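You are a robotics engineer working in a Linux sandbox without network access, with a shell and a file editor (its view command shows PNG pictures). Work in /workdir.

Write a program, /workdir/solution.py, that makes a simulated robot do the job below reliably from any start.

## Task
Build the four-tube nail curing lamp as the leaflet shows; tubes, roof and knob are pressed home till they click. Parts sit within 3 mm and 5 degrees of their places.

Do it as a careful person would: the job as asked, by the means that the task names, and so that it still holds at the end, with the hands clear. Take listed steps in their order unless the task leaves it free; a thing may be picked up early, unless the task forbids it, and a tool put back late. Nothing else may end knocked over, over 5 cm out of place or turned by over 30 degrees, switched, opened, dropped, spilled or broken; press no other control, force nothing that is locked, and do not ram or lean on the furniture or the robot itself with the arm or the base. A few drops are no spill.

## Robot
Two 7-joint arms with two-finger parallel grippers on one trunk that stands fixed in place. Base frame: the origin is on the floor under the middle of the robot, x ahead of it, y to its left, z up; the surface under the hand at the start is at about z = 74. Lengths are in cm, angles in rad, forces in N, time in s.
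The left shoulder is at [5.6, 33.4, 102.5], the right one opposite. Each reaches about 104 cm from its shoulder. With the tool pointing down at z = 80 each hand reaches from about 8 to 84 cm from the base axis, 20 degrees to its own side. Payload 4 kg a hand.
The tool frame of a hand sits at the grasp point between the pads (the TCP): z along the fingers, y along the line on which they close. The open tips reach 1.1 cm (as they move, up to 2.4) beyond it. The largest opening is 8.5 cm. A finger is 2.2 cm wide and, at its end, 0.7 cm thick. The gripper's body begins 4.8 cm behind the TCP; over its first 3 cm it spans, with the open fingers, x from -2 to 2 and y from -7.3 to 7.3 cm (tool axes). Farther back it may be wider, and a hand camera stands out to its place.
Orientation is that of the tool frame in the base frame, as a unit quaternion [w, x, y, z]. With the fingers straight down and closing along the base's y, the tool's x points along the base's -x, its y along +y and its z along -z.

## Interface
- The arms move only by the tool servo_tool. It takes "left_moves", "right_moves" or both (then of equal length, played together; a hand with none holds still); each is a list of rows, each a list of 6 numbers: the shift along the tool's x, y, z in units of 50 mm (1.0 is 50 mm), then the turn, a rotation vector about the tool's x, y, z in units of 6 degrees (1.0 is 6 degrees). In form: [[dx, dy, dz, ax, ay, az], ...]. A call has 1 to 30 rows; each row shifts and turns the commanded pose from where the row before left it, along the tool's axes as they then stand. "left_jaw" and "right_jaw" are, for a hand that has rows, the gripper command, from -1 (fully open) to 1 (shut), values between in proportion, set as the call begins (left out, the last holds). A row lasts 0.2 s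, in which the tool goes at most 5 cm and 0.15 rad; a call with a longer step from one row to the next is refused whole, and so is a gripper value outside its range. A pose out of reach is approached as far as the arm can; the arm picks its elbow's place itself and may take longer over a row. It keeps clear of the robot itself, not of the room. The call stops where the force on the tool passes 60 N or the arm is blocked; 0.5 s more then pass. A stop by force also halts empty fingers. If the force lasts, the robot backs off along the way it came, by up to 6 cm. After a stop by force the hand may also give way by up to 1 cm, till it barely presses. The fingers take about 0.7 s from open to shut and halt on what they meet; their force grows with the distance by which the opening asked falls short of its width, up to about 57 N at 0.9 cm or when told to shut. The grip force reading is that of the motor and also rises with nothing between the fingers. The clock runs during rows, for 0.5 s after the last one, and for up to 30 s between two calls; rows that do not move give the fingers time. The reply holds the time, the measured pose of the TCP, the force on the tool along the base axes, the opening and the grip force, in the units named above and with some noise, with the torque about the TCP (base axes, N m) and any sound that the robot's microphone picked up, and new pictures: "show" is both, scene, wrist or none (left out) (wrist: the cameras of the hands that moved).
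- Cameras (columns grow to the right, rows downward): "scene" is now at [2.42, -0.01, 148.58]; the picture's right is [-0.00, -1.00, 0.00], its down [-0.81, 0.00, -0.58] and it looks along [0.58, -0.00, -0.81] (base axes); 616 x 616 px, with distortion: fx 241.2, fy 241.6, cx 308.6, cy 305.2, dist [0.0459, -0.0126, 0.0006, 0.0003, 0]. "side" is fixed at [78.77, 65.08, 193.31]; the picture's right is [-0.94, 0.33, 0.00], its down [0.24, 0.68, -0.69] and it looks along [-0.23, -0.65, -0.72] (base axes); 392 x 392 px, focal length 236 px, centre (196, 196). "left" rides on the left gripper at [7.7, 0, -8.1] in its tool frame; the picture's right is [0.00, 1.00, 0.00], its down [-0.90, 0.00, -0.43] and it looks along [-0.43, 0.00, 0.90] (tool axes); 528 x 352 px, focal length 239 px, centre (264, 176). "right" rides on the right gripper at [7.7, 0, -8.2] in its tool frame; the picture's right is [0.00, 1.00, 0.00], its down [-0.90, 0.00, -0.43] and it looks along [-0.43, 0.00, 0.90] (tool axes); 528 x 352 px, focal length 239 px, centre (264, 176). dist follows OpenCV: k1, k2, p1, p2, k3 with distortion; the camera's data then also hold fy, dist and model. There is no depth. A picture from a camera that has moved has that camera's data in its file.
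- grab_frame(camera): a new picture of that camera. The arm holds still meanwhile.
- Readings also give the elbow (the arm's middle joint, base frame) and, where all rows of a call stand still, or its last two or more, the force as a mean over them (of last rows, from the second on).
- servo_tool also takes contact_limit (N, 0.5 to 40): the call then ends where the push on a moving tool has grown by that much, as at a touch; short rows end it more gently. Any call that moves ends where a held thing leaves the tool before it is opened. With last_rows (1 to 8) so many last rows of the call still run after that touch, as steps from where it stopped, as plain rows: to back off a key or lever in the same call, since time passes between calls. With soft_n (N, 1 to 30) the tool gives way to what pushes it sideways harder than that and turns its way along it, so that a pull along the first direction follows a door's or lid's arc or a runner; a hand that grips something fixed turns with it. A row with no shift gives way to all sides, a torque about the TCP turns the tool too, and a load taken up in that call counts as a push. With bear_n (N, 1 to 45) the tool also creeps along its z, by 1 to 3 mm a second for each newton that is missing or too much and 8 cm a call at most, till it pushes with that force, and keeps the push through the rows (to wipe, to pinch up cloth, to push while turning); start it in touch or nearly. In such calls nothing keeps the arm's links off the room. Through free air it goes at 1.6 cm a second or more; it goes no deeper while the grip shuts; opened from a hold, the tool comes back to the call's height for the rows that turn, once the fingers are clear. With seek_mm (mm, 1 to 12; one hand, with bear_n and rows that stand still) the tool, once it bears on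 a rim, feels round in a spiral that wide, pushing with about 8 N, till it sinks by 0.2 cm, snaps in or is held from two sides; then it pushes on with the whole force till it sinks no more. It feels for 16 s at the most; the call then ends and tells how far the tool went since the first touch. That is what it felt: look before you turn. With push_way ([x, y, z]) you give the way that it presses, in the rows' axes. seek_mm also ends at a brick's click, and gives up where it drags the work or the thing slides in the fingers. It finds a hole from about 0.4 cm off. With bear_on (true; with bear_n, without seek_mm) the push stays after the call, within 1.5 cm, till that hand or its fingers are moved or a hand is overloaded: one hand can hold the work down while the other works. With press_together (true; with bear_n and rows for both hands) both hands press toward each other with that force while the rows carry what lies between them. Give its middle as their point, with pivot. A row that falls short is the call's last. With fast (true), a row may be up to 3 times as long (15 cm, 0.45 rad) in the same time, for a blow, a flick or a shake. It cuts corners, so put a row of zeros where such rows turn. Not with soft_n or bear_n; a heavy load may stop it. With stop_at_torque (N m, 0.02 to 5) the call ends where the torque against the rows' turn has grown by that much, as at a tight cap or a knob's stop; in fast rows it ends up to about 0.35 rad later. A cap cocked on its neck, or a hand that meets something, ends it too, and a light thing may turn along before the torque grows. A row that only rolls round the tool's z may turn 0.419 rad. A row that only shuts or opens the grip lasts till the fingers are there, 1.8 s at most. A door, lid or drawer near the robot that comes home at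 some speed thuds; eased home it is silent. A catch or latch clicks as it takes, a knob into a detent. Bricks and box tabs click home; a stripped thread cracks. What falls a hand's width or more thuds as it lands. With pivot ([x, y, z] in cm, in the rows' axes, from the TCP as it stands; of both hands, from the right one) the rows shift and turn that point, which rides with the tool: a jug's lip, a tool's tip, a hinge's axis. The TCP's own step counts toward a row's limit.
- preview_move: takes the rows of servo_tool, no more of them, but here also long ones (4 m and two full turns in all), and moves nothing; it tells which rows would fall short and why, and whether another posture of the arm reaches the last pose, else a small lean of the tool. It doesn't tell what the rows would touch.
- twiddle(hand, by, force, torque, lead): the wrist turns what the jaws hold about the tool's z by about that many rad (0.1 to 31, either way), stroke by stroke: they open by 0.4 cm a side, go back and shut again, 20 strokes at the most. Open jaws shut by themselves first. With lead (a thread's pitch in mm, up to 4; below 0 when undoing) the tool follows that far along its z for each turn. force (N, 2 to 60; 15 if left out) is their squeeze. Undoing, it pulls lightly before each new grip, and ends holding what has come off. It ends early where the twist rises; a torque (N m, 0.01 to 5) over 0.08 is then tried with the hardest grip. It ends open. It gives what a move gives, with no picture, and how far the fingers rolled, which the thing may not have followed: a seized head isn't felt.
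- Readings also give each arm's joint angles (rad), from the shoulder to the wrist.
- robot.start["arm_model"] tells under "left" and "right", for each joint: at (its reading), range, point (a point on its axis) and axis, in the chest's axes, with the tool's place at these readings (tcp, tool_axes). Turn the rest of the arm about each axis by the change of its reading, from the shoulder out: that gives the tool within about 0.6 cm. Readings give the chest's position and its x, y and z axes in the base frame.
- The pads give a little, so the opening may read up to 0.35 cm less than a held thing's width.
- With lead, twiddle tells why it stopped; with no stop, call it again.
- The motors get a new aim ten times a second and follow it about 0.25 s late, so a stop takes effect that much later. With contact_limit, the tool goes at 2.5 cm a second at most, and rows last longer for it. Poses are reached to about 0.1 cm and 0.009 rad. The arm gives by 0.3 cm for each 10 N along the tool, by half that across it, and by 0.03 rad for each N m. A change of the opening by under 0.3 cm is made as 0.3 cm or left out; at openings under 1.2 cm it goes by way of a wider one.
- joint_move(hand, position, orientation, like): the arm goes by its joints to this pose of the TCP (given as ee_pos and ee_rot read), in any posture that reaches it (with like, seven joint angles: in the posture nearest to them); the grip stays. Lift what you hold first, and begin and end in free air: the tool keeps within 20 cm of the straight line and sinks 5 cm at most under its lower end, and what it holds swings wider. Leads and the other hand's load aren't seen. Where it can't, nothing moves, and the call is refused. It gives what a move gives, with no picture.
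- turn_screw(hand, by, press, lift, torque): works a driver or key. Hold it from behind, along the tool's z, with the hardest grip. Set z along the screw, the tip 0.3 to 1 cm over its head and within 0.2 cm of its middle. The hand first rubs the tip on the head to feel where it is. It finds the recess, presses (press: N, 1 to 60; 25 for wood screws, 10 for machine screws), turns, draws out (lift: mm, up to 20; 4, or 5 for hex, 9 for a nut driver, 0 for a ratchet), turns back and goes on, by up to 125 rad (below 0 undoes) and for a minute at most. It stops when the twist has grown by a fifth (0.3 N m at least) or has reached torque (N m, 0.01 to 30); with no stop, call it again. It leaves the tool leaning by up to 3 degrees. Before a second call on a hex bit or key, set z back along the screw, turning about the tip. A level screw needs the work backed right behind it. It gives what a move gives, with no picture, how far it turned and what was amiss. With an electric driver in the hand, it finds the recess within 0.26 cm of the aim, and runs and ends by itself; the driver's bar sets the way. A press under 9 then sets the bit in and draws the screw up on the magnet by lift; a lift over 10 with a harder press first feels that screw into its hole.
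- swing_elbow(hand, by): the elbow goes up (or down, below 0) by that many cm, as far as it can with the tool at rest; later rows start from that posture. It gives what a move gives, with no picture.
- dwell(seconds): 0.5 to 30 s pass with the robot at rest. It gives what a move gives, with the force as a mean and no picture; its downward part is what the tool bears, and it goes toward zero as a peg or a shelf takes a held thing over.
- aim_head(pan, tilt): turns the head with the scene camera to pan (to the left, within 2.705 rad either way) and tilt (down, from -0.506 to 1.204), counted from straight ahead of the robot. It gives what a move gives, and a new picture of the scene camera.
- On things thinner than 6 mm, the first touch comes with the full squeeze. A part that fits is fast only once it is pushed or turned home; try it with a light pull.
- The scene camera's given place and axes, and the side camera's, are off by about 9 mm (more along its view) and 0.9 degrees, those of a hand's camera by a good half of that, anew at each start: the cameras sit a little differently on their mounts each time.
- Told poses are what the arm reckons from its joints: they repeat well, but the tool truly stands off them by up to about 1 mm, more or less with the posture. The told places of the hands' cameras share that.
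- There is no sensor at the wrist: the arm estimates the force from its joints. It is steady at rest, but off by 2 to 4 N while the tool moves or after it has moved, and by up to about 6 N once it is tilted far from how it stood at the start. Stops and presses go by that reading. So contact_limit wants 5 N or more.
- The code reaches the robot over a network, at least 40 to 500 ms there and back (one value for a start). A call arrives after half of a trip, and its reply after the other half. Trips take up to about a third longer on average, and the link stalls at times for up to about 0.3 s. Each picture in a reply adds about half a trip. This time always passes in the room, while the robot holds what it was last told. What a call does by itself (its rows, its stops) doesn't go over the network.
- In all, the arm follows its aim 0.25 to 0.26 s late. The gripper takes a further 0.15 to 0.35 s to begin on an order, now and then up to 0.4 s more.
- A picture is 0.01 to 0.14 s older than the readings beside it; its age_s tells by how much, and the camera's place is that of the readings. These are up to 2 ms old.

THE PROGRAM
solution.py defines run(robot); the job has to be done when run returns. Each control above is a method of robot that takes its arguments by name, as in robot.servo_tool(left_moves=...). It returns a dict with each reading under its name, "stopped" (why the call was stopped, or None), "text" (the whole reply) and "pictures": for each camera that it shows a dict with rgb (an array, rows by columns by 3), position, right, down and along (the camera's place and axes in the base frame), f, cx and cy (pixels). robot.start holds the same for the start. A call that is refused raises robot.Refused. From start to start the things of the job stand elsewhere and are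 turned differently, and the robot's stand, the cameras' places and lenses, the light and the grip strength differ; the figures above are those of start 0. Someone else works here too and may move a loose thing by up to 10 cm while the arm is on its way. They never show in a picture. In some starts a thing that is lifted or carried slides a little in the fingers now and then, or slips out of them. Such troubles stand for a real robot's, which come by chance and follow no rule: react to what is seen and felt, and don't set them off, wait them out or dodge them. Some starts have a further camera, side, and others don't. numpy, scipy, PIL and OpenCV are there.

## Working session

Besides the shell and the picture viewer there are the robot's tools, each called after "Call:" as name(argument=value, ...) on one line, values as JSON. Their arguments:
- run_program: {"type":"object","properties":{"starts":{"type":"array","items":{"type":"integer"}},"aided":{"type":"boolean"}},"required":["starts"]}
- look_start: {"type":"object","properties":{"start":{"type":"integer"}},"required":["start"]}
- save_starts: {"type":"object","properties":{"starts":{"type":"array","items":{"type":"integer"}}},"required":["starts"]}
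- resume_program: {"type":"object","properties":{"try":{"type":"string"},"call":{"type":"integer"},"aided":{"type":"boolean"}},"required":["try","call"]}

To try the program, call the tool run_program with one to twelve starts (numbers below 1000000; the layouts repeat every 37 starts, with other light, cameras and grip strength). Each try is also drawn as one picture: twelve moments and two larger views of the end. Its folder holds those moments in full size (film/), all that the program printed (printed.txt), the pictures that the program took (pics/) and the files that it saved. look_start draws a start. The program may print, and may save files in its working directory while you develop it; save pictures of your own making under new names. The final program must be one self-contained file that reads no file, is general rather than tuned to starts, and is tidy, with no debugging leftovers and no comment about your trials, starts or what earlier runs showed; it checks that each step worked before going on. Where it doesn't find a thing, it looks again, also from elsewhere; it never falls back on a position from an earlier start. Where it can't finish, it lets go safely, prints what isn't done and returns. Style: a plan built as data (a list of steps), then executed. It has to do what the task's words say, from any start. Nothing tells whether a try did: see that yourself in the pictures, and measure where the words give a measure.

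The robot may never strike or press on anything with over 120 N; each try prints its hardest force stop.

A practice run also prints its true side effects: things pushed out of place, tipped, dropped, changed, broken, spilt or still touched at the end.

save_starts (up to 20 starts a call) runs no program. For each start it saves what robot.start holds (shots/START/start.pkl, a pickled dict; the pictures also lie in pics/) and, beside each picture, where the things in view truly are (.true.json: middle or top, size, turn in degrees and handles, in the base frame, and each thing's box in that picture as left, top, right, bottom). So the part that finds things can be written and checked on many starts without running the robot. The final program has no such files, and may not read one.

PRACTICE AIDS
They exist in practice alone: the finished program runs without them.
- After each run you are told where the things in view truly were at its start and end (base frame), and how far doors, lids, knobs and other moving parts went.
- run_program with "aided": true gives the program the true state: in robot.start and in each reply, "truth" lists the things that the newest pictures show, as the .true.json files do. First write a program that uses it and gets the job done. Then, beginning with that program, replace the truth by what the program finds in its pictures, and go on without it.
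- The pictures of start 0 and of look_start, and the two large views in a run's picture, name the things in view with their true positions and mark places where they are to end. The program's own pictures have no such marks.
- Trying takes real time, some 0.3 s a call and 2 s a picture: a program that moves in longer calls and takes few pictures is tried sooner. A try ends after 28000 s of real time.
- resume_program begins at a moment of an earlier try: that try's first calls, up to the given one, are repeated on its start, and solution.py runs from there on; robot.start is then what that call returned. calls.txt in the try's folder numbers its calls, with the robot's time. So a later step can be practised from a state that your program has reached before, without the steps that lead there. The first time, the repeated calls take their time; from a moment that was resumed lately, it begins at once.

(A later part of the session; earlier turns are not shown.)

Call:
run_program(starts=[4,14,25,12], aided=true)

```text
start 4: the program ran to its end; ended at 696 s after 371 calls; force stops 0; side effects: none; picture: runs/024_start4/film.png
truly, at the start (base frame, cm): tube lamp body middle [55.0, -13.0, 79.1], turned -90.0 degrees; mirror pan middle [43.8, -41.6, 76.1], turned -172.0 degrees; mirror side wall middle [66.0, 21.0, 78.6], turned -90.0 degrees; mirror side wall middle [71.0, 21.0, 78.6], turned -90.0 degrees; plug-in lamp tube middle [53.7, 27.0, 75.8], turned -90.0 degrees; plug-in lamp tube middle [53.7, 21.5, 75.8], turned -90.0 degrees; plug-in lamp tube middle [53.7, 16.0, 75.8], turned -90.0 degrees; plug-in lamp tube middle [53.7, 10.5, 75.8], turned -90.0 degrees; lamp roof middle [63.9, -42.9, 76.2], turned -85.0 degrees; timer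 knob middle [68.5, 7.5, 75.6], turned -90.0 degrees; lamp tube board middle [58.5, 16.5, 75.2], turned -90.0 degrees; lamp cover board middle [56.7, -43.5, 74.7], turned -85.0 degrees
truly, at the end (base frame, cm): tube lamp body middle [55.8, -13.6, 79.1], turned -91.0 degrees; mirror pan middle [54.0, -13.5, 75.9], turned -91.0 degrees; mirror side wall middle [53.4, -2.3, 78.9], turned 179.0 degrees; mirror side wall middle [52.8, -24.7, 78.9], turned 179.0 degrees; plug-in lamp tube middle [54.0, -21.6, 79.2], turned -91.0 degrees; plug-in lamp tube middle [54.2, -10.8, 81.2], turned -91.0 degrees; plug-in lamp tube middle [54.1, -16.2, 81.2], turned -91.0 degrees; lamp roof middle [53.7, -13.5, 83.4], turned -91.0 degrees; lamp cover board middle [56.7, -43.5, 74.7], turned -85.0 degrees; purple towel middle [58.4, -71.7, 76.2], its own corners [[58.4, -64.2, 74.3], [46.9, -73.8, 74.9], [68.4, -78.3, 74.3], [55.9, -64.5, 79.7]], 29% lying open
The lamp is built.

start 14: the program ran to its end; ended at 863 s after 422 calls; force stops 0; side effects: none; picture: runs/024_start14/film.png
truly, at the start (base frame, cm): tube lamp body middle [49.4, -7.6, 79.1], turned -174.0 degrees; mirror pan middle [47.3, -36.5, 76.3], turned 76.0 degrees; mirror side wall middle [65.6, 26.0, 78.6], turned -88.0 degrees; mirror side wall middle [70.6, 26.2, 78.6], turned -88.0 degrees; plug-in lamp tube middle [53.1, 31.5, 75.8], turned -88.0 degrees; plug-in lamp tube middle [53.3, 26.0, 75.8], turned -88.0 degrees; plug-in lamp tube middle [53.5, 20.5, 75.8], turned -88.0 degrees; plug-in lamp tube middle [53.8, 15.1, 75.8], turned -88.0 degrees; lamp roof middle [66.1, -34.9, 76.2], turned -89.0 degrees; timer knob middle [68.6, 12.6, 75.6], turned -88.0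 degrees; lamp cover board middle [58.9, -35.0, 74.7], turned -89.0 degrees; lamp tube board middle [58.3, 21.2, 75.2], turned -88.0 degrees; tube lamp leaflet middle [89.3, -4.3, 87.3], turned -103.0 degrees
truly, at the end (base frame, cm): tube lamp body middle [49.6, -7.6, 79.1], turned -174.0 degrees; mirror pan middle [49.5, -5.9, 75.9], turned -174.0 degrees; mirror side wall middle [38.2, -6.1, 78.9], turned -84.0 degrees; mirror side wall middle [60.5, -3.8, 78.9], turned -84.0 degrees; plug-in lamp tube middle [57.5, -5.2, 79.2], turned -174.0 degrees; plug-in lamp tube middle [41.3, -6.8, 79.2], turned -174.0 degrees; plug-in lamp tube middle [52.1, -5.7, 81.2], turned -174.0 degrees; plug-in lamp tube middle [46.7, -6.3, 81.2], turned -174.0 degrees; lamp roof middle [49.4, -5.5, 83.4], turned 6.0 degrees; timer knob middle [43.4, -16.0, 84.0], turned -127.0 degrees; lamp cover board middle [58.9, -35.0, 74.7], turned -89.0 degrees; purple towel middle [58.4, -66.7, 76.2], its own corners [[58.4, -59.2, 74.3], [46.9, -68.8, 74.9], [68.4, -73.3, 74.3], [55.9, -59.5, 79.7]], 29% lying open; lamp tube board middle [58.3, 21.2, 75.2], turned -88.0 degrees
stand in the right wall: it sits beside its place
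The lamp is built.

start 25: the program ran to its end; ended at 889 s after 416 calls; force stops 0; side effects: ul roof is still touched; picture: runs/024_start25/film.png
truly, at the start (base frame, cm): tube lamp body middle [56.7, -12.6, 79.1], turned 92.0 degrees; mirror pan middle [51.1, -39.3, 76.2], turned 101.0 degrees; mirror side wall middle [71.0, 21.0, 78.6], turned -90.0 degrees; mirror side wall middle [76.0, 21.0, 78.6], turned -90.0 degrees; plug-in lamp tube middle [58.7, 27.0, 75.8], turned -90.0 degrees; plug-in lamp tube middle [58.7, 21.5, 75.8], turned -90.0 degrees; plug-in lamp tube middle [58.7, 16.0, 75.8], turned -90.0 degrees; plug-in lamp tube middle [58.7, 10.5, 75.8], turned -90.0 degrees; lamp roof middle [68.8, -44.3, 76.2], turned -91.0 degrees; timer knob middle [73.5, 7.5, 75.6], turned -90.0 degrees; lamp tube board middle [63.5, 16.5, 75.2], turned -90.0 degrees
truly, at the end (base frame, cm): tube lamp body middle [55.5, -12.7, 79.1], turned 92.0 degrees; mirror pan middle [57.2, -12.7, 75.9], turned 92.0 degrees; mirror side wall middle [58.7, -24.1, 78.9], turned -178.0 degrees; mirror side wall middle [57.4, -2.2, 78.9], turned -178.0 degrees; plug-in lamp tube middle [56.7, -4.6, 79.2], turned 92.0 degrees; plug-in lamp tube middle [56.9, -9.9, 81.2], turned 92.0 degrees; plug-in lamp tube middle [57.2, -15.3, 81.2], turned 92.0 degrees; plug-in lamp tube middle [57.4, -20.7, 79.2], turned 92.0 degrees; lamp roof middle [38.0, -46.0, 101.7], turned -150.0 degrees; timer knob middle [73.5, 7.5, 75.6], turned -90.0 degrees; lamp cover board middle [61.6, -44.2, 74.7], turned -91.0 degrees
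slide the pan home: it does not slide home
slide the pan home: it does not slide home
press on the roof: it did not click
press on the roof: the right hand did not get there (out of reach)
press on the roof: it did not click
press on the roof: the right hand did not get there (out of reach)
press on the roof: it did not click
press on the roof: the right hand did not get there (out of reach)
Not done: press on the roof; press on the timer knob

start 12: the program ran to its end; ended at 341 s after 155 calls; force stops 0; side effects: ul tube1 is still touched; ul tube0 does not stay where it was left; picture: runs/024_start12/film.png
truly, at the start (base frame, cm): tube lamp body middle [65.0, -8.0, 79.1], turned -90.0 degrees; mirror pan middle [52.6, -35.8, 76.3], turned 79.0 degrees; mirror side wall middle [76.5, 25.8, 78.6], turned -90.0 degrees; mirror side wall middle [81.5, 25.8, 78.6], turned -90.0 degrees; plug-in lamp tube middle [64.2, 31.7, 75.8], turned -90.0 degrees; plug-in lamp tube middle [64.2, 26.2, 75.8], turned -90.0 degrees; plug-in lamp tube middle [64.2, 20.7, 75.8], turned -90.0 degrees; plug-in lamp tube middle [64.2, 15.2, 75.8], turned -90.0 degrees; lamp roof middle [72.7, -36.0, 76.2], turned -87.0 degrees; timer knob middle [79.0, 12.3, 75.6], turned -90.0 degrees; lamp cover board middle [65.5, -36.3, 74.7], turned -87.0 degrees; lamp tube board middle [69.0, 21.2, 75.2], turned -90.0 degrees
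truly, at the end (base frame, cm): tube lamp body middle [50.0, 2.3, 84.6], turned -93.0 degrees; mirror pan middle [47.1, 2.8, 82.5], turned -93.0 degrees; mirror side wall middle [75.6, 28.0, 78.6], turned -98.0 degrees; mirror side wall middle [80.5, 27.3, 78.6], turned -98.0 degrees; plug-in lamp tube middle [49.0, 10.4, 86.3], turned -93.0 degrees; plug-in lamp tube middle [48.2, -5.7, 84.5], turned -93.0 degrees; plug-in lamp tube middle [62.7, 24.8, 75.8], turned -98.0 degrees; plug-in lamp tube middle [62.0, 19.4, 75.8], turned -98.0 degrees; lamp roof middle [72.7, -36.0, 76.2], turned -87.0 degrees; timer knob middle [76.1, 14.3, 75.6], turned -98.0 degrees; lamp cover board middle [65.5, -36.3, 74.7], turned -87.0 degrees; lamp tube board middle [67.5, 24.7, 75.2], turned -98.0 degrees; tube lamp leaflet middle [97.2, -8.5, 87.3], turned -88.0 degrees
plug in the lower right tube: it did not click
plug in the lower right tube: the left hand did not get there (stopped in row 3 (left hand): the arm was blocked; the commanded pose is now the measured one)
plug in the lower right tube: the left hand did not get there (stopped in row 3 (left hand): the arm was blocked; the commanded pose is now the measured one)
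plug in the lower right tube: the left hand did not get there (stopped in row 3 (left hand): the arm was blocked; the commanded pose is now the measured one)
plug in the lower right tube: the left hand did not get there (stopped in row 3 (left hand): the arm was blocked; the commanded pose is now the measured one)
plug in the lower right tube: the left hand did not get there (stopped in row 3 (left hand): the arm was blocked; the commanded pose is now the measured one)
EXC )
<run_path>.Trouble: the left hand did not get there (stopped in row 3 (left hand): the arm was blocked; the commanded pose is now the measured one)
```

```bash
cd /workdir && python dev/score.py 024
```

```text
024_start12 340s body moved 13.9/3 | p5.32[-0.25 -1.12  5.20] t5.60[ 0.07  0.03  5.60] t4.30[-0.01  0.07  4.30] t6.36[-5.24  0.13  3.60] t5.64[ 2.87 -3.47  3.40] w29.57[-18.22  23.29   0.00] w46.83[-40.62  23.29   0.00] r42.28[34.64 23.24 -6.90] k28.01[-22.77  14.15  -8.10] | offers 4 pokes 0 clicks 20
      148 324.9 TROUBLE it did not click 
      149 327.1 TROUBLE the left hand did not get there (stopped in row 3 (left hand): the arm was blocked; the commanded pose is now the measured one) 
      150 329.1 TROUBLE the left hand did not get there (stopped in row 3 (left hand): the arm was blocked; the commanded pose is now the measured one) 
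      151 331.0 TROUBLE the left hand did not get there (stopped in row 3 (left hand): the arm was blocked; the commanded pose is now the measured one) 
      152 332.9 TROUBLE the left hand did not get there (stopped in row 3 (left hand): the arm was blocked; the commanded pose is now the measured one) 
      153 334.8 TROUBLE the left hand did not get there (stopped in row 3 (left hand): the arm was blocked; the commanded pose is now the measured one) 
      stop 149 stopped in row 3 (left hand): the arm was blocked; the commanded pose is now the measured one
      stop 150 stopped in row 3 (left hand): the arm was blocked; the commanded pose is now the measured one
      stop 151 stopped in row 3 (left hand): the arm was blocked; the commanded pose is now the measured one
      stop 152 stopped in row 3 (left hand): the arm was blocked; the commanded pose is now the measured one
      stop 153 stopped in row 3 (left hand): the arm was blocked; the commanded pose is now the measured one
      stop 155 stopped in row 3 (left hand): the arm was blocked; the commanded pose is now the measured one
024_start14 863s body moved 0.2/0 | p0.08 t0.01 t0.13 t0.08 t0.07 w0.05 w0.09 r0.02 k0.06 | offers 4 pokes 8 clicks 28,28,28,20,28,20
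      324 687.9 inspect failed it sits beside its place 
      324 687.9 TROUBLE it sits beside its place 
024_start25 888s body moved 1.2/0 | p0.06 t0.08 t0.08 t0.07 t0.07 w0.36[-0.30 -0.20  0.00] w0.84[-0.77  0.33  0.00] r42.81[-32.67  20.75  18.30] k30.46[ 12.56 -26.44  -8.40] | offers 4 pokes 6 clicks 28,20,20
       90 199.1 inspect failed it sits beside its place 
      151 323.6 TROUBLE it does not slide home 
      168 377.2 TROUBLE it does not slide home 
      226 506.5 inspect failed it sits beside its place 
      363 770.4 TROUBLE it did not click 
      364 771.5 TROUBLE the right hand did not get there (out of reach) 
      386 821.6 TROUBLE it did not click 
      387 822.7 TROUBLE the right hand did not get there (out of reach) 
      409 874.7 TROUBLE it did not click 
      410 875.8 TROUBLE the right hand did not get there (out of reach) 
024_start4 695s body moved 1.0/1 | p0.12 t5.69[ 5.33 -0.10  2.00] t0.13 t0.12 t0.13 w0.06 w0.21 r0.06 k0.04 | offers 4 pokes 4 clicks 28,20,20,28,28,28
      142 266.0 inspect failed it sits beside its place 
      243 437.7 inspect failed it sits beside its place 
```

```bash
cd /workdir && grep -v "kept\|shifted\|slid \|route" runs/024_start12/out.txt | cut -c1-190 | sed -n 1,90p
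```

```text
 22  71.3 recognise pan sup 0.94 n152 ERR [-0.06  0.14 -0.05] -0.4 tilt 0.2/0
 24  74.5 recognise pan sup 0.90 n79 ERR [-0.35  0.14 -0.00] -0.3 tilt 0.3/0
 24  74.5 part pan [ 52.43 -36.07  75.63] h78.6 t1.2 ERR [-0.30  0.12  0.13] -0.4 tilt 1.2/0
 35 102.6   relate body sup 0.92 n322 ERR [ 0.08 -0.03 -0.08] -0.2
 35 102.6   relate pan sup 0.77 n224 [ 0.03  0.00 -0.10][ 0.10 -0.03  0.01] ERR [ 0.10 -0.02 -0.07] -0.2 tilt 0.9/1
 38 107.7   relate body sup 0.93 n307 ERR [ 0.08 -0.05 -0.07] -0.2
 38 107.7   relate pan sup 0.87 n206 [ 0.02  0.02 -0.08][ 0.60 -0.03  0.01] ERR [ 0.07  0.01 -0.05] -0.2 tilt 0.1/0
 40 111.8 pan down [-0.01 -0.57  0.05] [-0.70 -0.80  1.80] 
 42 114.4 pan in [ 0.04 -0.04  0.14] [-0.40 -0.10 -0.80] 
 43 115.9 released [-0.40 -0.20  0.40] [-0.00 -0.03 -0.02][-0.03  0.02  0.09] 
 48 123.4   relate body sup 0.91 n586 ERR [ 0.17 -0.07 -0.07] -0.1
 48 123.4   relate pan sup 0.82 n362 [-0.02  0.01 -0.13][ 0.34 -0.03  0.04] ERR [-0.00 -0.06 -0.05] -0.2 tilt 0.4/0
 48 123.4 inspect pan sup 0.82 n362 [-0.17 -0.09  0.02][-0.43 -0.04 -0.05] ERR [-0.00 -0.06 -0.05] -0.2 tilt 0.4/0
 48 123.4 ===== plug in the lower left tube 
 54 139.8 recognise tube sup 0.79 n89 ERR [-0.03  0.10 -0.07] -0.0 tilt 0.1/0
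 56 143.1 recognise tube sup 0.70 n93 ERR [ 0.07  0.14 -0.07] 0.2 tilt 0.2/0
 56 143.1 part tube [ 64.30  31.65  75.74] h-89.6 t0.4 ERR [ 0.05  0.10 -0.06] 0.4 tilt 0.4/0
 66 166.7   relate body sup 0.81 n589 ERR [ 0.07 -0.04  0.00] -0.1
 66 166.7   relate tube sup 0.78 n188 [ 0.00  0.00  0.03][-0.16 -0.00 -0.03] ERR [ 0.10  0.10  0.04] -0.3 tilt 0.1/0
 69 172.2   relate body sup 0.87 n335 ERR [ 0.02 -0.04 -0.03] -0.2
 69 172.2   relate tube sup 0.78 n181 [-0.03 -0.19  0.18][-0.95  0.03 -0.20] ERR [ 0.04 -0.16  0.17] -0.4 tilt 0.2/0
 74 188.7 brace [-2.22  5.99  0.60] [ 0.10  0.03 -0.06][-0.00  0.22 -0.08] 
 77 193.2 offer [ 0.00  0.00  0.00] [ 0.16 -1.10  0.01] [ -1.27 -11.00   1.90] False 
 81 198.9 offer [ 0.00  0.00 -0.30] [ 0.07 -1.11 -0.27] [ -2.57 -11.31   2.40] False 
 85 204.8 offer [ 0.00  0.00  0.30] [ 0.01 -0.01  0.26] [ -2.67 -12.11   1.40] False 
 87 208.4 press 20 [-0.06  0.06  0.26] [ -5.65 -19.32   4.90] [-4.14 15.19  0.30] True 
 91 214.4 plugged [-0.06  0.02  0.24] [-2.08 -8.11  1.10] 
 92 216.4 released [ 0.00 -0.70  0.50] [ 0.02  0.01  0.08][-0.03  0.25  0.68] 
 97 223.2   relate body sup 0.81 n293 ERR [ 0.06 -0.00  0.01] -0.1
 97 223.2   relate tube sup 0.76 n96 [ 0.00 -0.02 -0.01][ 0.27 -0.04  0.02] ERR [ 0.06  0.01  0.00] 0.2 tilt 0.6/0
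 97 223.2 inspect tube sup 0.76 n96 [ 0.03 -0.08 -0.01][ 0.55 -0.10  0.30] ERR [ 0.06  0.01  0.00] 0.2 tilt 0.6/0
 97 223.2 ===== slide the pan home 
104 236.7 tucked left 0.04 [ 0.77 -3.89  0.80] 
106 240.0 ===== plug in the lower right tube 
111 248.3 recognise tube sup 0.80 n89 ERR [-0.01  0.13 -0.07] -0.0 tilt 0.1/0
113 251.2 recognise tube sup 0.69 n93 ERR [ 0.02  0.19 -0.07] 0.1 tilt 0.3/0
113 251.2 part tube [ 64.32  26.19  75.74] h-89.9 t0.6 ERR [ 0.01  0.12 -0.06] 0.1 tilt 0.6/0
125 278.8   relate body sup 0.78 n448 ERR [ 0.08 -0.09 -0.11] -0.0
125 278.8   relate tube sup 0.75 n168 [ 0.00  0.00  0.02][-0.22 -0.01  0.06] ERR [ 0.03 -0.07  0.20] -0.5 tilt 1.3/-1
128 284.4   relate body sup 0.85 n384 ERR [ 0.06 -0.09 -0.08] -0.0
128 284.4   relate tube sup 0.69 n162 [-0.02  0.00 -0.04][ 0.46  0.00 -0.10] ERR [-0.03 -0.10  0.21] -0.0 tilt 0.4/1
133 299.7 brace [-3.38  4.14  0.00] [ 0.15 -0.00 -0.13][-0.07  0.00 -0.00] 
136 304.0 offer [ 0.00  0.00  0.00] [-0.01 -0.18  0.23] [ -4.87 -12.69   3.80] False 
138 307.5 press 20 [ 0.01 -0.14  0.27] [ -8.64 -20.26   6.40] [-1.90 10.97 -0.60] False 
140 311.1 press 28 [ 0.15 -0.11  0.32] [-11.32 -26.81   8.30] [-2.11 22.67 -0.20] False 
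142 314.6 press 36 [ 0.25 -0.15  0.34] [-10.78 -34.60  11.00] [-2.15 30.37  0.00] False 
144 318.2 press 45 [ 0.41 -0.01  0.52] [ -4.96 -40.80  11.40] [-2.46 30.76  0.70] False 
148 324.9 TROUBLE it did not click 
149 327.1 TROUBLE the left hand did not get there (stopped in row 3 (left hand): the arm was blocked; the commanded pose is now the measured one) 
150 329.1 TROUBLE the left hand did not get there (stopped in row 3 (left hand): the arm was blocked; the commanded pose is now the measured one) 
151 331.0 TROUBLE the left hand did not get there (stopped in row 3 (left hand): the arm was blocked; the commanded pose is now the measured one) 
152 332.9 TROUBLE the left hand did not get there (stopped in row 3 (left hand): the arm was blocked; the commanded pose is now the measured one) 
153 334.8 TROUBLE the left hand did not get there (stopped in row 3 (left hand): the arm was blocked; the commanded pose is now the measured one) 
Traceback (most recent call last):
  File "solution.py", line 1748, in run
    globals().get('experiment', _job)(robot)
    ~~~~~~~~~~~~~~~~~~~~~~~~~~~~~~~~~^^^^^^^
  File "solution.py", line 1658, in run
    park(hand, bench.body)
    ~~~~^^^^^^^^^^^^^^^^^^
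  File "solution.py", line 1097, in park
    travel(hand, target, joints, body)
    ~~~~~~^^^^^^^^^^^^^^^^^^^^^^^^^^^^
  File "solution.py", line 1083, in travel
    hand.glide(first)
    ~~~~~~~~~~^^^^^^^
  File "solution.py", line 298, in glide
    raise Trouble(f"the {self.name} hand did not get there ({stopped or 'out of reach'})")
<run_path>.Trouble: the left hand did not get there (stopped in row 3 (left hand): the arm was blocked; the commanded pose is now the measured one)
```

```bash
cd /workdir && cat dev/calls.py; python dev/calls.py 024_start12 128 150 all | cut -c1-260
```

```text
exec(open('/workdir/dev/lib.py').read())
d,a,b=sys.argv[1],int(sys.argv[2]),int(sys.argv[3])
log=[e for e in pickle.load(open('runs/'+d+'/log.pkl','rb')) if e[0]!='note']
tool=lambda r,s:pose(Rotation.from_quat(np.roll(r[s+'_ee_rot'],-1)).as_matrix(),r[s+'_ee_pos'])
B=[true_poses(r['truth'])['body'][0] for n,k,r in log[:a+1] if 'body' in true_poses(r.get('truth',[]))][-1]
ref={}
for i in range(a,min(b+1,len(log))):
    n,k,r=log[i]
    if 'refused' in r: print(i,r); continue
    if 'left_ee_rot' not in r: continue
    for s in ('left','right'):
        if s+'_moves' in k or k.get('hand')==s or len(sys.argv)>4:
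            T=inverse(B)@tool(r,s); ref.setdefault(s,T); w=np.degrees(Rotation.from_matrix(T[:3,:3]@ref[s][:3,:3].T).as_rotvec())
            print(i,'%.1f'%r['t'],s[0],len(k.get(s+'_moves',[])),T[:3,3],w,'F',np.round(np.array(r[s+'_ft_force'])@B[:3,:3]).astype(int),'M',np.array(r[s+'_wrist_torque'])@B[:3,:3],'g',r[s+'_finger_gap'],{x:y for x,y in k.items() if x in('bear_n','contact_limit','soft_n','seek_mm')} or '',(r['stopped'] or '')[:60],r.get('heard') or '')
128 284.4 l 0 [ 8.13  0.58  6.77] [ 0.00  0.00  0.00] F [ 1  0 -1] M [-0.01  0.10 -0.17] g 3.19   
128 284.4 r 1 [19.67 -2.36 26.89] [ 0.00  0.00  0.00] F [-1  1  1] M [-0.10  0.03  0.14] g 8.51   
129 287.8 l 0 [ 8.13  0.58  6.77] [ 0.00  0.00  0.00] F [ 1  0 -1] M [-0.01  0.10 -0.16] g 3.19   
129 287.8 r 1 [19.64 -2.38 26.88] [-0.02 -0.02 -0.08] F [-1  1  1] M [-0.18 -0.00  0.10] g 0.0   
130 293.9 l 0 [ 8.13  0.58  6.77] [ 0.00  0.00  0.00] F [ 1  0 -1] M [ 0.06  0.09 -0.16] g 3.19   
130 293.9 r 0 [  8.71  12.94  15.29] [ 63.13   6.22  72.48] F [-1  1  1] M [ 0.01 -0.07 -0.02] g 0.0   
131 294.9 l 0 [ 8.13  0.58  6.77] [ 0.00  0.00  0.00] F [ 1  0 -1] M [ 0.05  0.10 -0.17] g 3.19   
131 294.9 r 1 [  8.68  12.96  14.57] [ 63.13   6.22  72.48] F [-1  1  1] M [-0.13 -0.12  0.10] g 0.0   
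132 297.6 l 0 [ 8.13  0.57  6.77] [ 0.00  0.00  0.00] F [ 1  0 -1] M [ 0.04  0.09 -0.17] g 3.19 {'contact_limit': 10}  
132 297.6 r 5 [  8.66  12.98   9.51] [ 63.13   6.22  72.48] F [-2  2  0] M [ 0.02 -0.10  0.19] g 0.0 {'contact_limit': 10}  
133 299.7 l 0 [ 8.14  0.58  6.76] [ 0.00  0.00  0.00] F [ 1  0 -1] M [ 0.08  0.06 -0.17] g 3.19   
133 299.7 r 6 [  8.76  11.60   9.69] [ 63.16   6.04  72.63] F [-3  4  0] M [ 0.16 -0.05 -0.06] g 0.0   
134 300.7 l 1 [ 8.09  1.05  6.81] [-0.58  0.11  0.02] F [ 1 -1 -1] M [ 0.15  0.13 -0.16] g 3.19   
134 300.7 r 0 [  8.76  11.59   9.69] [ 63.20   6.07  72.74] F [-3  4  0] M [ 0.16 -0.05 -0.05] g 0.0   
135 301.9 l 2 [ 8.19  1.57  6.74] [-0.58  0.11  0.02] F [ 0 -1 -2] M [-0.01 -0.08 -0.24] g 3.19   
135 301.9 r 0 [  8.76  11.59   9.69] [ 63.20   6.07  72.74] F [-3  4  0] M [ 0.17 -0.04 -0.05] g 0.0   
136 304.0 l 7 [ 8.15  2.72  6.94] [-0.92  0.33  0.06] F [ -5 -13   4] M [ 0.28 -0.11 -0.05] g 3.19 {'bear_n': 12}  
136 304.0 r 0 [  8.77  11.58   9.71] [ 63.20   6.07  72.74] F [-3  4  0] M [ 0.16 -0.02 -0.02] g 0.0 {'bear_n': 12}  
137 305.4 l 0 [ 8.16  2.74  6.94] [-0.92  0.33  0.06] F [ -5 -12   4] M [ 0.27 -0.11 -0.01] g 3.19   
137 305.4 r 3 [  8.78  11.42   9.81] [ 63.52   5.70  72.41] F [-2 11  0] M [ 0.12  0.13 -0.01] g 0.0   
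138 307.5 l 7 [ 8.17  2.76  6.96] [-1.17  0.44  0.08] F [ -9 -20   6] M [ 0.26 -0.05  0.03] g 3.19 {'bear_n': 20}  
138 307.5 r 0 [  8.78  11.42   9.81] [ 63.61   5.61  72.39] F [-2 11 -1] M [ 0.15  0.14 -0.03] g 0.0 {'bear_n': 20}  
139 308.9 l 0 [ 8.25  2.79  6.95] [-1.17  0.49 -0.14] F [ -8 -20   7] M [ 0.27 -0.06 -0.11] g 3.19   snap
139 308.9 r 3 [  8.93  11.34   9.83] [ 64.01   4.95  72.09] F [-3 23  0] M [ 0.13  0.08 -0.08] g 0.0   snap
140 311.1 l 7 [ 8.35  2.81  6.97] [-1.62  0.64 -0.35] F [-11 -27   8] M [ 0.18 -0.08 -0.14] g 3.19 {'bear_n': 28}  
140 311.1 r 0 [  9.03  11.35   9.83] [ 64.01   4.95  72.09] F [-2 23  0] M [ 0.13  0.07  0.02] g 0.0 {'bear_n': 28}  
141 312.5 l 0 [ 8.47  2.76  6.95] [-1.62  0.68 -0.57] F [ -9 -26   8] M [ 0.05 -0.01 -0.24] g 3.19   
141 312.5 r 3 [  9.24  11.28   9.85] [ 64.15   4.17  71.92] F [-2 30  0] M [ 0.29  0.12  0.02] g 0.0   
142 314.6 l 7 [ 8.47  2.79  6.94] [-2.21  0.90 -0.53] F [-11 -35  11] M [-0.05 -0.13 -0.05] g 3.19 {'bear_n': 36}  
142 314.6 r 0 [  9.24  11.28   9.85] [ 64.28   4.11  72.00] F [-2 30  0] M [ 0.31  0.06  0.01] g 0.0 {'bear_n': 36}  
143 316.0 l 0 [ 8.64  2.85  6.94] [-2.32  0.74 -0.91] F [-11 -34  11] M [-0.27  0.02 -0.16] g 3.19   
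143 316.0 r 3 [  9.44  11.30   9.89] [ 64.68   3.08  71.64] F [-3 31  1] M [ 0.30 -0.26 -0.04] g 0.0   
144 318.2 l 7 [ 8.65  2.97  6.95] [-4.30  1.27 -0.70] F [ -5 -41  11] M [-0.20 -0.64 -0.17] g 3.19 {'bear_n': 45}  
144 318.2 r 0 [  9.44  11.30   9.89] [ 64.68   3.08  71.64] F [-2 31  1] M [ 0.30 -0.20 -0.03] g 0.0 {'bear_n': 45}  
145 319.6 l 3 [ 8.64  2.95  6.94] [-3.13  0.73 -0.91] F [ -7 -28   8] M [-0.92  0.00 -0.07] g 3.19   
145 319.6 r 0 [  9.44  11.30   9.89] [ 64.80   3.05  71.46] F [-2 31  1] M [ 0.28 -0.27 -0.03] g 0.0   
146 321.7 l 7 [ 8.51  1.71  6.90] [-1.40  0.43 -1.09] F [ 2 -5  3] M [-0.72  0.42 -0.66] g 3.19   
146 321.7 r 0 [  9.34  10.14   9.85] [ 63.74   4.87  71.96] F [  1  18   2] M [-0.03 -0.03 -0.01] g 0.0   
147 323.3 l 0 [ 8.51  1.71  6.90] [-1.40  0.43 -1.09] F [ 2 -4  2] M [-0.70  0.46 -0.64] g 3.19   
147 323.3 r 4 [  8.62  10.69   9.47] [ 63.14   6.21  72.61] F [-2  2  0] M [-0.20 -0.26  0.17] g 0.0   
148 324.9 l 0 [ 8.51  1.71  6.90] [-1.40  0.45 -1.20] F [ 3 -4  1] M [-0.49  0.24 -0.33] g 3.19   
148 324.9 r 4 [  8.70  10.75  15.48] [ 63.03   6.10  72.55] F [ 0  1  1] M [-0.17 -0.01  0.15] g 0.0   
149 327.1 l 3 [ 6.42 -0.21  7.05] [-4.65  1.90 -0.34] F [ 1  0 -5] M [ 0.17  0.26 -0.06] g 3.19  stopped in row 3 (left hand): the arm was blocked; the comma 
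149 327.1 r 0 [  8.70  10.77  15.46] [ 63.03   6.10  72.55] F [ 0  2  0] M [-0.21  0.08  0.27] g 0.0  stopped in row 3 (left hand): the arm was blocked; the comma 
150 329.1 l 3 [ 5.19 -1.87  7.58] [-10.31   3.17  -0.46] F [  0   0 -10] M [-0.04 -0.03 -0.06] g 3.25  stopped in row 3 (left hand): the arm was blocked; the comma 
150 329.1 r 0 [  8.70  10.78  15.44] [ 63.13   6.22  72.48] F [-1  2  0] M [-0.14  0.08  0.21] g 0.0  stopped in row 3 (left hand): the arm was blocked; the comma 
```

View /workdir/runs/024_start12/film.png

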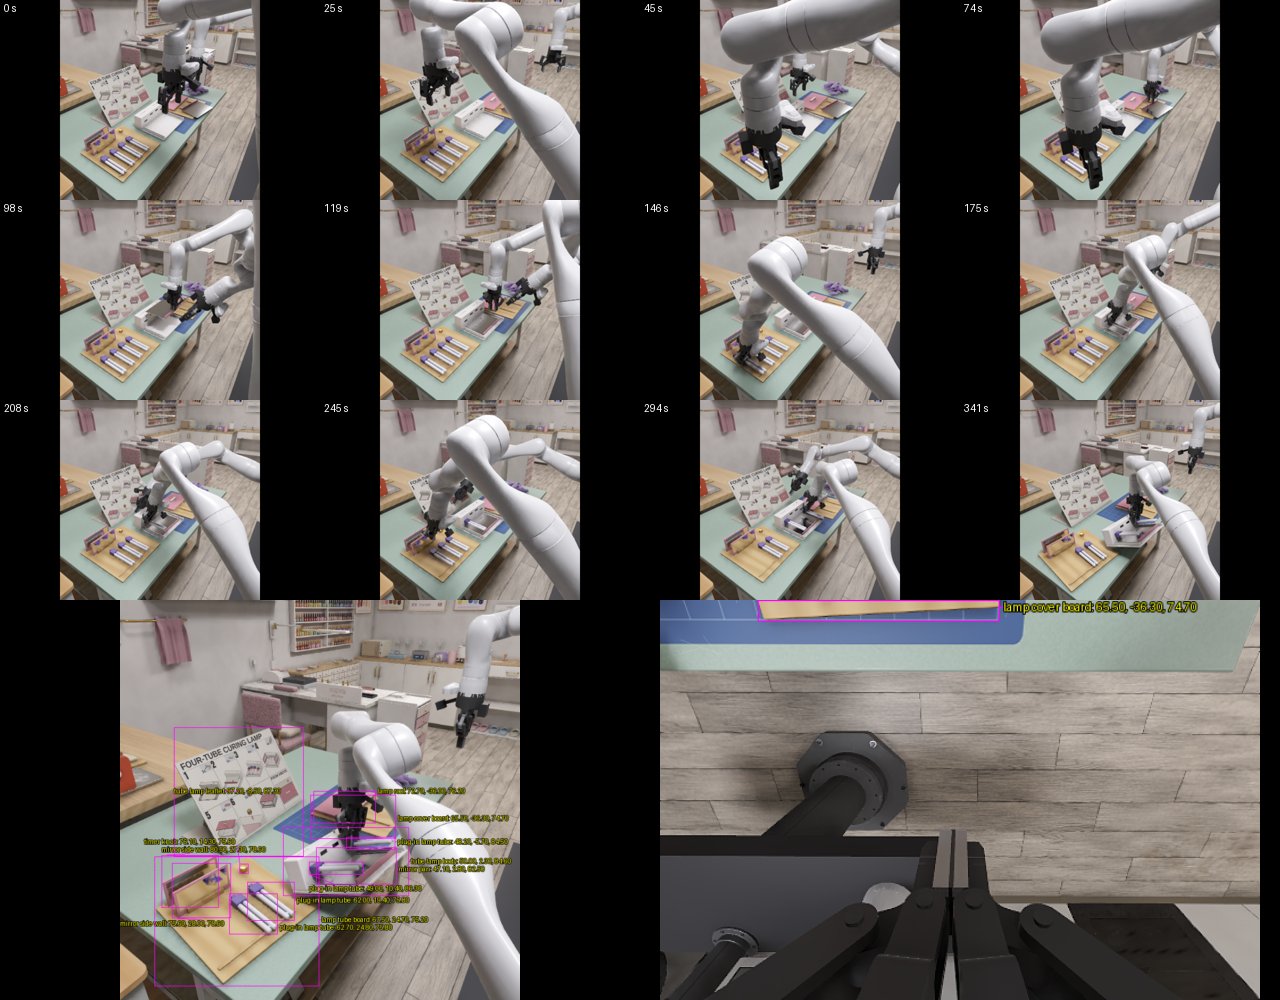

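```bash
cd /workdir && grep -v "kept\|shifted\|slid \|route\|recognise" runs/024_start25/out.txt | cut -c1-175 | sed -n 12,140p
```

```text
 47 100.4 ===== plug in the lower left tube 
 54 116.3 part tube [ 58.77  10.54  75.82] h-90.1 t0.1 ERR [-0.04  0.07  0.02] -0.1 tilt 0.1/0
 64 145.9   relate body sup 0.75 n537 ERR [-0.01 -0.01 -0.02] 0.3
 64 145.9   relate tube sup 0.78 n179 [ 0.02  0.00  0.04][-0.28 -0.02  0.11] ERR [-0.01  0.01  0.03] -0.6 tilt 0.3/0
 67 151.3   relate body sup 0.85 n291 ERR [-0.02 -0.01 -0.02] 0.3
 67 151.3   relate tube sup 0.77 n173 [-0.00  0.00  0.02][-0.09  0.01 -0.01] ERR [ 0.01  0.02  0.10] -0.7 tilt 0.4/0
 73 174.9 brace [ 2.32  0.41  0.70] [-0.01 -0.04  0.01][ 0.08  0.08 -0.17] 
 76 178.9 offer [ 0.00  0.00  0.00] [-0.03 -0.11  0.15] [  2.88 -10.62   2.70] False 
 78 182.2 press 20 [-0.10  0.18  0.27] [  3.77 -18.36  -0.70] [  4.35  11.24   2.90] False 
 80 185.7 press 28 [-0.29  0.41  0.24] [  3.34 -26.75  -2.60] [  6.47  19.16   4.80] True 
 84 190.6 plugged [-0.31  0.47  0.20] [ 0.53 -9.23  2.60] 
 85 192.5 released [ 2.44 -1.60  2.70] [-0.04  0.23 -0.11][ 0.23  1.14  1.10] 
 90 199.1   relate body sup 0.83 n283 ERR [ 0.04  0.01 -0.01] -0.4
 90 199.1   relate tube sup 0.89 n96 [ 0.00 -0.10  0.10][-0.07  0.00  0.01] ERR [-0.03 -0.28  0.23] -0.3 tilt 0.3/0
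 90 199.1 inspect tube sup 0.89 n96 [ 0.01 -0.35  0.24][-0.35 -0.01  0.09] ERR [-0.03 -0.28  0.23] -0.3 tilt 0.3/0
 90 199.1 inspect failed it sits beside its place 
 90 199.1 ===== slide the pan home 
 98 216.9 tucked right -0.01 [ 0.72 -7.31  1.10] 
100 219.8 ===== plug in the lower right tube 
106 230.8 part tube [ 58.82  26.98  75.78] h-89.8 t0.1 ERR [ 0.02  0.12 -0.02] 0.2 tilt 0.1/0
119 264.1   relate body sup 0.73 n370 ERR [ 0.04 -0.04 -0.03] -0.2
119 264.1   relate tube sup 0.75 n202 [ 0.00 -0.00  0.04][-0.25 -0.01 -0.03] ERR [ 0.01  0.09 -0.01] -0.5 tilt 0.3/0
122 269.2   relate body sup 0.89 n291 ERR [ 0.04 -0.01 -0.02] -0.2
122 269.2   relate tube sup 0.79 n186 [-0.00 -0.00  0.05][-0.36  0.00 -0.01] ERR [-0.00  0.12  0.12] -0.5 tilt 0.6/0
127 281.7 brace [-0.17  2.00  1.40] [ 0.18 -0.04  0.01][-0.16  0.00 -0.02] 
130 285.8 offer [ 0.00  0.00  0.00] [ 0.11 -0.01  0.15] [ -1.14 -10.29  -1.40] False 
132 289.1 press 20 [ 0.27  0.24  0.16] [ -1.57 -19.78  -4.70] [-3.20 15.04  6.80] True 
136 294.0 plugged [ 0.32  0.32  0.14] [ 4.11 -6.66 -1.30] 
137 295.9 released [ 1.69 -0.92  0.00] [-0.03 -0.24 -0.07][-0.51  1.05 -1.07] 
142 302.4   relate body sup 0.69 n185 ERR [-0.10  0.03 -0.01] 0.1
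142 302.4   relate tube sup 0.79 n72 [ 0.01 -0.06  0.08][-0.13  0.10  0.07] ERR [ 0.01  0.31  0.12] 0.3 tilt 0.3/0
142 302.4 inspect tube sup 0.79 n72 [ 0.05  0.22  0.14][-0.28  0.18  0.12] ERR [ 0.01  0.31  0.12] 0.3 tilt 0.3/0
142 302.4 ===== slide the pan home 
149 320.6 tucked right 0.29 [ 1.59 -8.46  1.60] 
151 323.6 TROUBLE it does not slide home 
166 374.2 tucked right 0.2 [ 1.06 -5.85  1.10] 
168 377.2 TROUBLE it does not slide home 
183 413.9 tucked right 0.17 [ 3.17 -8.14  1.40] 
185 416.9 ===== plug in the upper left tube 
193 431.2 part tube [ 58.78  15.98  75.79] h-89.9 t0.3 ERR [ 0.02  0.08 -0.01] 0.1 tilt 0.3/0
203 460.1   relate body sup 0.83 n486 ERR [-0.02 -0.02 -0.01] 0.3
203 460.1   relate tube sup 0.82 n198 [-0.02 -0.00  0.06][-0.50  0.00 -0.18] ERR [ 0.05  0.06  0.03] 0.0 tilt 0.4/0
206 465.2   relate body sup 0.89 n300 ERR [-0.06  0.00  0.00] 0.3
206 465.2   relate tube sup 0.81 n183 [ 0.00 -0.00  0.01][-0.10  0.01 -0.01] ERR [ 0.02  0.02  0.10] 0.1 tilt 0.2/0
211 485.9 brace [ 0.32  0.49 -0.70] [ 0.03  0.00 -0.05][ 0.09 -0.04 -0.22] 
214 489.9 offer [ 0.00  0.00  0.00] [-0.12 -0.08  0.17] [  2.28 -10.50  -0.30] False 
216 493.3 press 20 [-0.16  0.20  0.20] [  4.53 -19.20  -2.20] [  3.88  11.75   3.30] True 
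220 498.0 plugged [-0.12  0.21  0.11] [ 3.21 -7.24  1.00] 
221 499.9 released [ 3.73  0.65  1.60] [-0.02  0.11 -0.06][ 0.27  0.71  0.34] 
226 506.5   relate body sup 0.79 n201 ERR [ 0.03 -0.02  0.02] 0.1
226 506.5   relate tube sup 0.91 n92 [ 0.00 -0.08  0.07][-0.13 -0.05  0.02] ERR [-0.03 -0.24  0.22] -0.1 tilt 0.4/0
226 506.5 inspect tube sup 0.91 n92 [-0.02 -0.27  0.21][-0.36 -0.09 -0.24] ERR [-0.03 -0.24  0.22] -0.1 tilt 0.4/0
226 506.5 inspect failed it sits beside its place 
226 506.5 ===== slide the pan home 
233 522.6 tucked right 0.01 [ 2.02 -4.88 -0.10] 
235 525.5 ===== plug in the upper right tube 
241 536.2 part tube [ 58.82  21.48  75.79] h-90.0 t0.1 ERR [ 0.02  0.12 -0.01] 0.0 tilt 0.1/0
253 568.5   relate body sup 0.82 n448 ERR [ 0.02 -0.05 -0.03] -0.0
253 568.5   relate tube sup 0.81 n207 [-0.00 -0.00  0.01][-0.04 -0.02 -0.02] ERR [-0.04 -0.00  0.08] 0.2 tilt 0.4/0
256 573.0   relate body sup 0.89 n295 ERR [ 0.00 -0.05 -0.03] -0.1
256 573.0   relate tube sup 0.76 n181 [-0.00  0.00 -0.01][ 0.12 -0.02 -0.04] ERR [-0.03 -0.01  0.04] 0.0 tilt 0.1/0
261 585.7 brace [-0.51  5.72  1.50] [ 0.21 -0.02  0.03][-0.01  0.10  0.06] 
264 589.7 offer [ 0.00  0.00  0.00] [ 0.09  0.01  0.12] [ -3.25 -10.30  -0.80] True 
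268 594.4 plugged [ 0.07  0.01  0.11] [-0.13 -3.80  1.30] 
269 596.2 released [-0.29  0.41  0.10] [-0.02 -0.06 -0.09][-0.19  0.11 -0.31] 
274 602.4   relate body sup 0.71 n185 ERR [-0.05  0.01 -0.01] 0.0
274 602.4   relate tube sup 0.89 n80 [ 0.01 -0.05  0.08][-0.23  0.15  0.12] ERR [-0.03 -0.16  0.18] 0.2 tilt 0.5/0
274 602.4 inspect tube sup 0.89 n80 [ 0.06 -0.12  0.19][-0.41  0.28  0.22] ERR [-0.03 -0.16  0.18] 0.2 tilt 0.5/0
274 602.4 ===== stand in the left wall 
280 615.4 part wall [ 71.02  19.69  74.78] h-179.9 t0.1 ERR [-0.02  1.31 -0.02] 0.1 tilt 0.1/0
291 637.0   relate body sup 0.82 n448 ERR [-0.02  0.02 -0.04] 0.2
291 637.0   relate wall sup 0.81 n241 [-0.00  0.02 -0.05][ 0.09  0.02  0.03] ERR [-0.02  0.04  0.13] 0.2 tilt 0.4/0
294 641.8   relate body sup 0.76 n319 ERR [-0.00  0.05 -0.03] 0.3
294 641.8   relate wall sup 0.78 n224 [ 0.00  0.03  0.01][-0.02  0.02 -0.01] ERR [-0.02 -0.02  0.07] 0.4 tilt 0.4/0
297 647.6 poke [ 0.00  0.00  0.00] [-0.01 -0.05  0.06] [-0.63 -0.68  2.60]  False 
299 650.0 released [-0.59  0.22  0.60] [ 0.02 -0.05  0.02][-0.23  0.03 -0.14] 
304 656.8   relate body sup 0.69 n375 ERR [-0.69 -0.00 -0.02] 0.3
304 656.8   relate wall sup 0.68 n387 [-0.03 -0.03 -0.24][ 0.08  0.03 -0.00] ERR [-0.48 -0.03 -0.23] 0.3 tilt 0.3/6
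304 656.8 inspect wall sup 0.68 n387 [-0.10  0.04 -0.21][ 0.06  0.27  0.04] ERR [-0.48 -0.03 -0.23] 0.3 tilt 0.3/6
304 656.8 ===== stand in the right wall 
309 666.9 part wall [ 76.01  20.99  74.77] h180.0 t0.2 ERR [-0.01  0.01 -0.03] -0.0 tilt 0.2/0
319 685.0   relate body sup 0.62 n449 ERR [-0.69  0.06 -0.01] 0.3
319 685.0   relate wall sup 0.85 n261 [-0.01  0.04 -0.05][-0.01  0.06  0.04] ERR [-0.07 -0.04 -0.07] 0.1 tilt 0.4/0
322 690.1   relate body sup 0.57 n306 ERR [-0.67  0.05 -0.01] 0.3
322 690.1   relate wall sup 0.75 n250 [-0.00  0.04 -0.04][ 0.19  0.01  0.02] ERR [ 0.01  0.03 -0.06] 0.2 tilt 0.7/1
324 693.9 poke [ 0.00  0.00  0.00] [-0.05 -0.01  1.17] [ 1.18  2.05  5.60]  False 
328 700.0 poke [-0.12  0.00  0.00] [-0.17  0.03 -0.03] [ 0.44  0.98  3.70]  False 
330 702.3 released [ 0.21  0.19  1.10] [-0.04  0.05  0.02][ 0.11  0.04  0.01] 
335 709.0   relate body sup 0.61 n518 ERR [-0.67  0.06 -0.02] 0.4
335 709.0   relate wall sup 0.63 n309 [-0.08  0.04 -0.04][-0.03  0.46 -0.01] ERR [-0.06  0.01 -0.09] 0.2 tilt 0.4/0
335 709.0 inspect wall sup 0.63 n309 [-0.18  0.02 -0.06][-0.16  0.42 -0.16] ERR [-0.06  0.01 -0.09] 0.2 tilt 0.4/0
335 709.0 ===== press on the roof 
341 725.4 part roof [ 68.76 -44.34  74.73] h89.2 t0.1 ERR [-0.05  0.04 -0.07] 0.2 tilt 0.1/0
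352 751.3   relate body sup 0.69 n336 ERR [-0.73  0.07 -0.02] 0.3
352 751.3   relate roof sup 0.85 n231 [ 0.01 -0.00  0.01][-0.01 -0.25  0.04] ERR [-0.08  0.05 -0.11] 0.3 tilt 0.2/0
355 755.8   relate body sup 0.59 n206 ERR [-0.74  0.03 -0.03] 0.3
355 755.8   relate roof sup 0.88 n231 [-0.00 -0.00  0.01][-0.03  0.05  0.01] ERR [-0.08 -0.04 -0.02] 0.3 tilt 0.2/0
358 760.9 poke [ 0.00 -0.03  0.00] [ 0.02 -0.06 -0.04] [ 0.59 -0.32  3.20]  False 
359 763.0 press 20 [ 0.16 -0.07 -0.05] [-0.20  2.51 18.10] [ 0.81  0.27  1.50] False 
360 765.0 press 28 [ 0.17 -0.12 -0.05] [-0.12  4.51 25.90] [ 0.71  0.27  1.50] False 
361 767.1 press 36 [ 0.29 -0.21 -0.04] [-0.27  5.82 34.80] [ 0.81  0.27  1.60] False 
362 769.2 press 45 [ 0.49 -0.27 -0.05] [  0.07   6.80  43.70] [ 0.82  0.37  1.60] False 
363 770.4 TROUBLE it did not click 
364 771.5 TROUBLE the right hand did not get there (out of reach) 
375 802.6   relate body sup 0.66 n337 ERR [-0.79  0.04 -0.04] 0.3
375 802.6   relate roof sup 0.83 n232 [ 0.00  0.00  0.01][ 0.07 -0.01  0.02] ERR [-0.10 -0.04 -0.09] 0.5 tilt 0.1/0
378 807.2   relate body sup 0.56 n216 ERR [-0.78  0.02 -0.03] 0.3
378 807.2   relate roof sup 0.88 n231 [-0.00  0.00  0.01][ 0.01  0.01 -0.01] ERR [-0.02  0.01 -0.03] 0.5 tilt 0.1/0
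381 812.0 poke [ 0.00 -0.03  0.00] [ 0.04 -0.08 -0.03] [ 0.29  2.19  1.90]  False 
382 814.1 press 20 [ 0.20 -0.11 -0.03] [  0.23   5.70  18.60] [ 1.07 -0.74  1.50] False 
383 816.2 press 28 [ 0.21 -0.18 -0.03] [  0.14   6.10  25.70] [ 0.88 -0.54  1.30] False 
384 818.3 press 36 [ 0.39 -0.25 -0.04] [-0.05  8.71 34.80] [ 1.07 -0.84  1.80] False 
385 820.4 press 45 [ 0.46 -0.27 -0.06] [  0.70   9.98  43.70] [ 1.08 -0.64  1.50] False 
386 821.6 TROUBLE it did not click 
387 822.7 TROUBLE the right hand did not get there (out of reach) 
398 855.7   relate body sup 0.63 n344 ERR [-0.75  0.05 -0.07] 0.7
398 855.7   relate roof sup 0.84 n232 [ 0.00  0.00  0.01][ 0.07  0.03 -0.00] ERR [-0.04 -0.03 -0.02] -0.4 tilt 0.2/0
401 860.3   relate body sup 0.54 n211 ERR [-0.75  0.04 -0.04] 0.7
401 860.3   relate roof sup 0.89 n231 [-0.00 -0.00  0.01][ 0.01  0.05 -0.00] ERR [-0.05  0.04 -0.07] -0.4 tilt 0.2/0
404 865.1 poke [ 0.00 -0.03  0.00] [ 0.04 -0.11 -0.01] [-0.22 -0.49  2.10]  False 
405 867.1 press 20 [ 0.13 -0.12 -0.02] [-0.98  2.65 18.90] [ 0.19 -0.31  1.40] False 
406 869.2 press 28 [ 0.24 -0.15 -0.02] [-0.92  3.85 28.10] [ 0.08 -0.50  1.40] False 
407 871.3 press 36 [ 0.35 -0.19 -0.03] [-1.08  6.76 34.10] [ 0.07 -0.60  1.50] False 
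408 873.4 press 45 [ 0.41 -0.25 -0.04] [-1.02  8.16 43.00] [ 0.07 -0.60  1.40] False 
409 874.7 TROUBLE it did not click 
410 875.8 TROUBLE the right hand did not get there (out of reach) 
```

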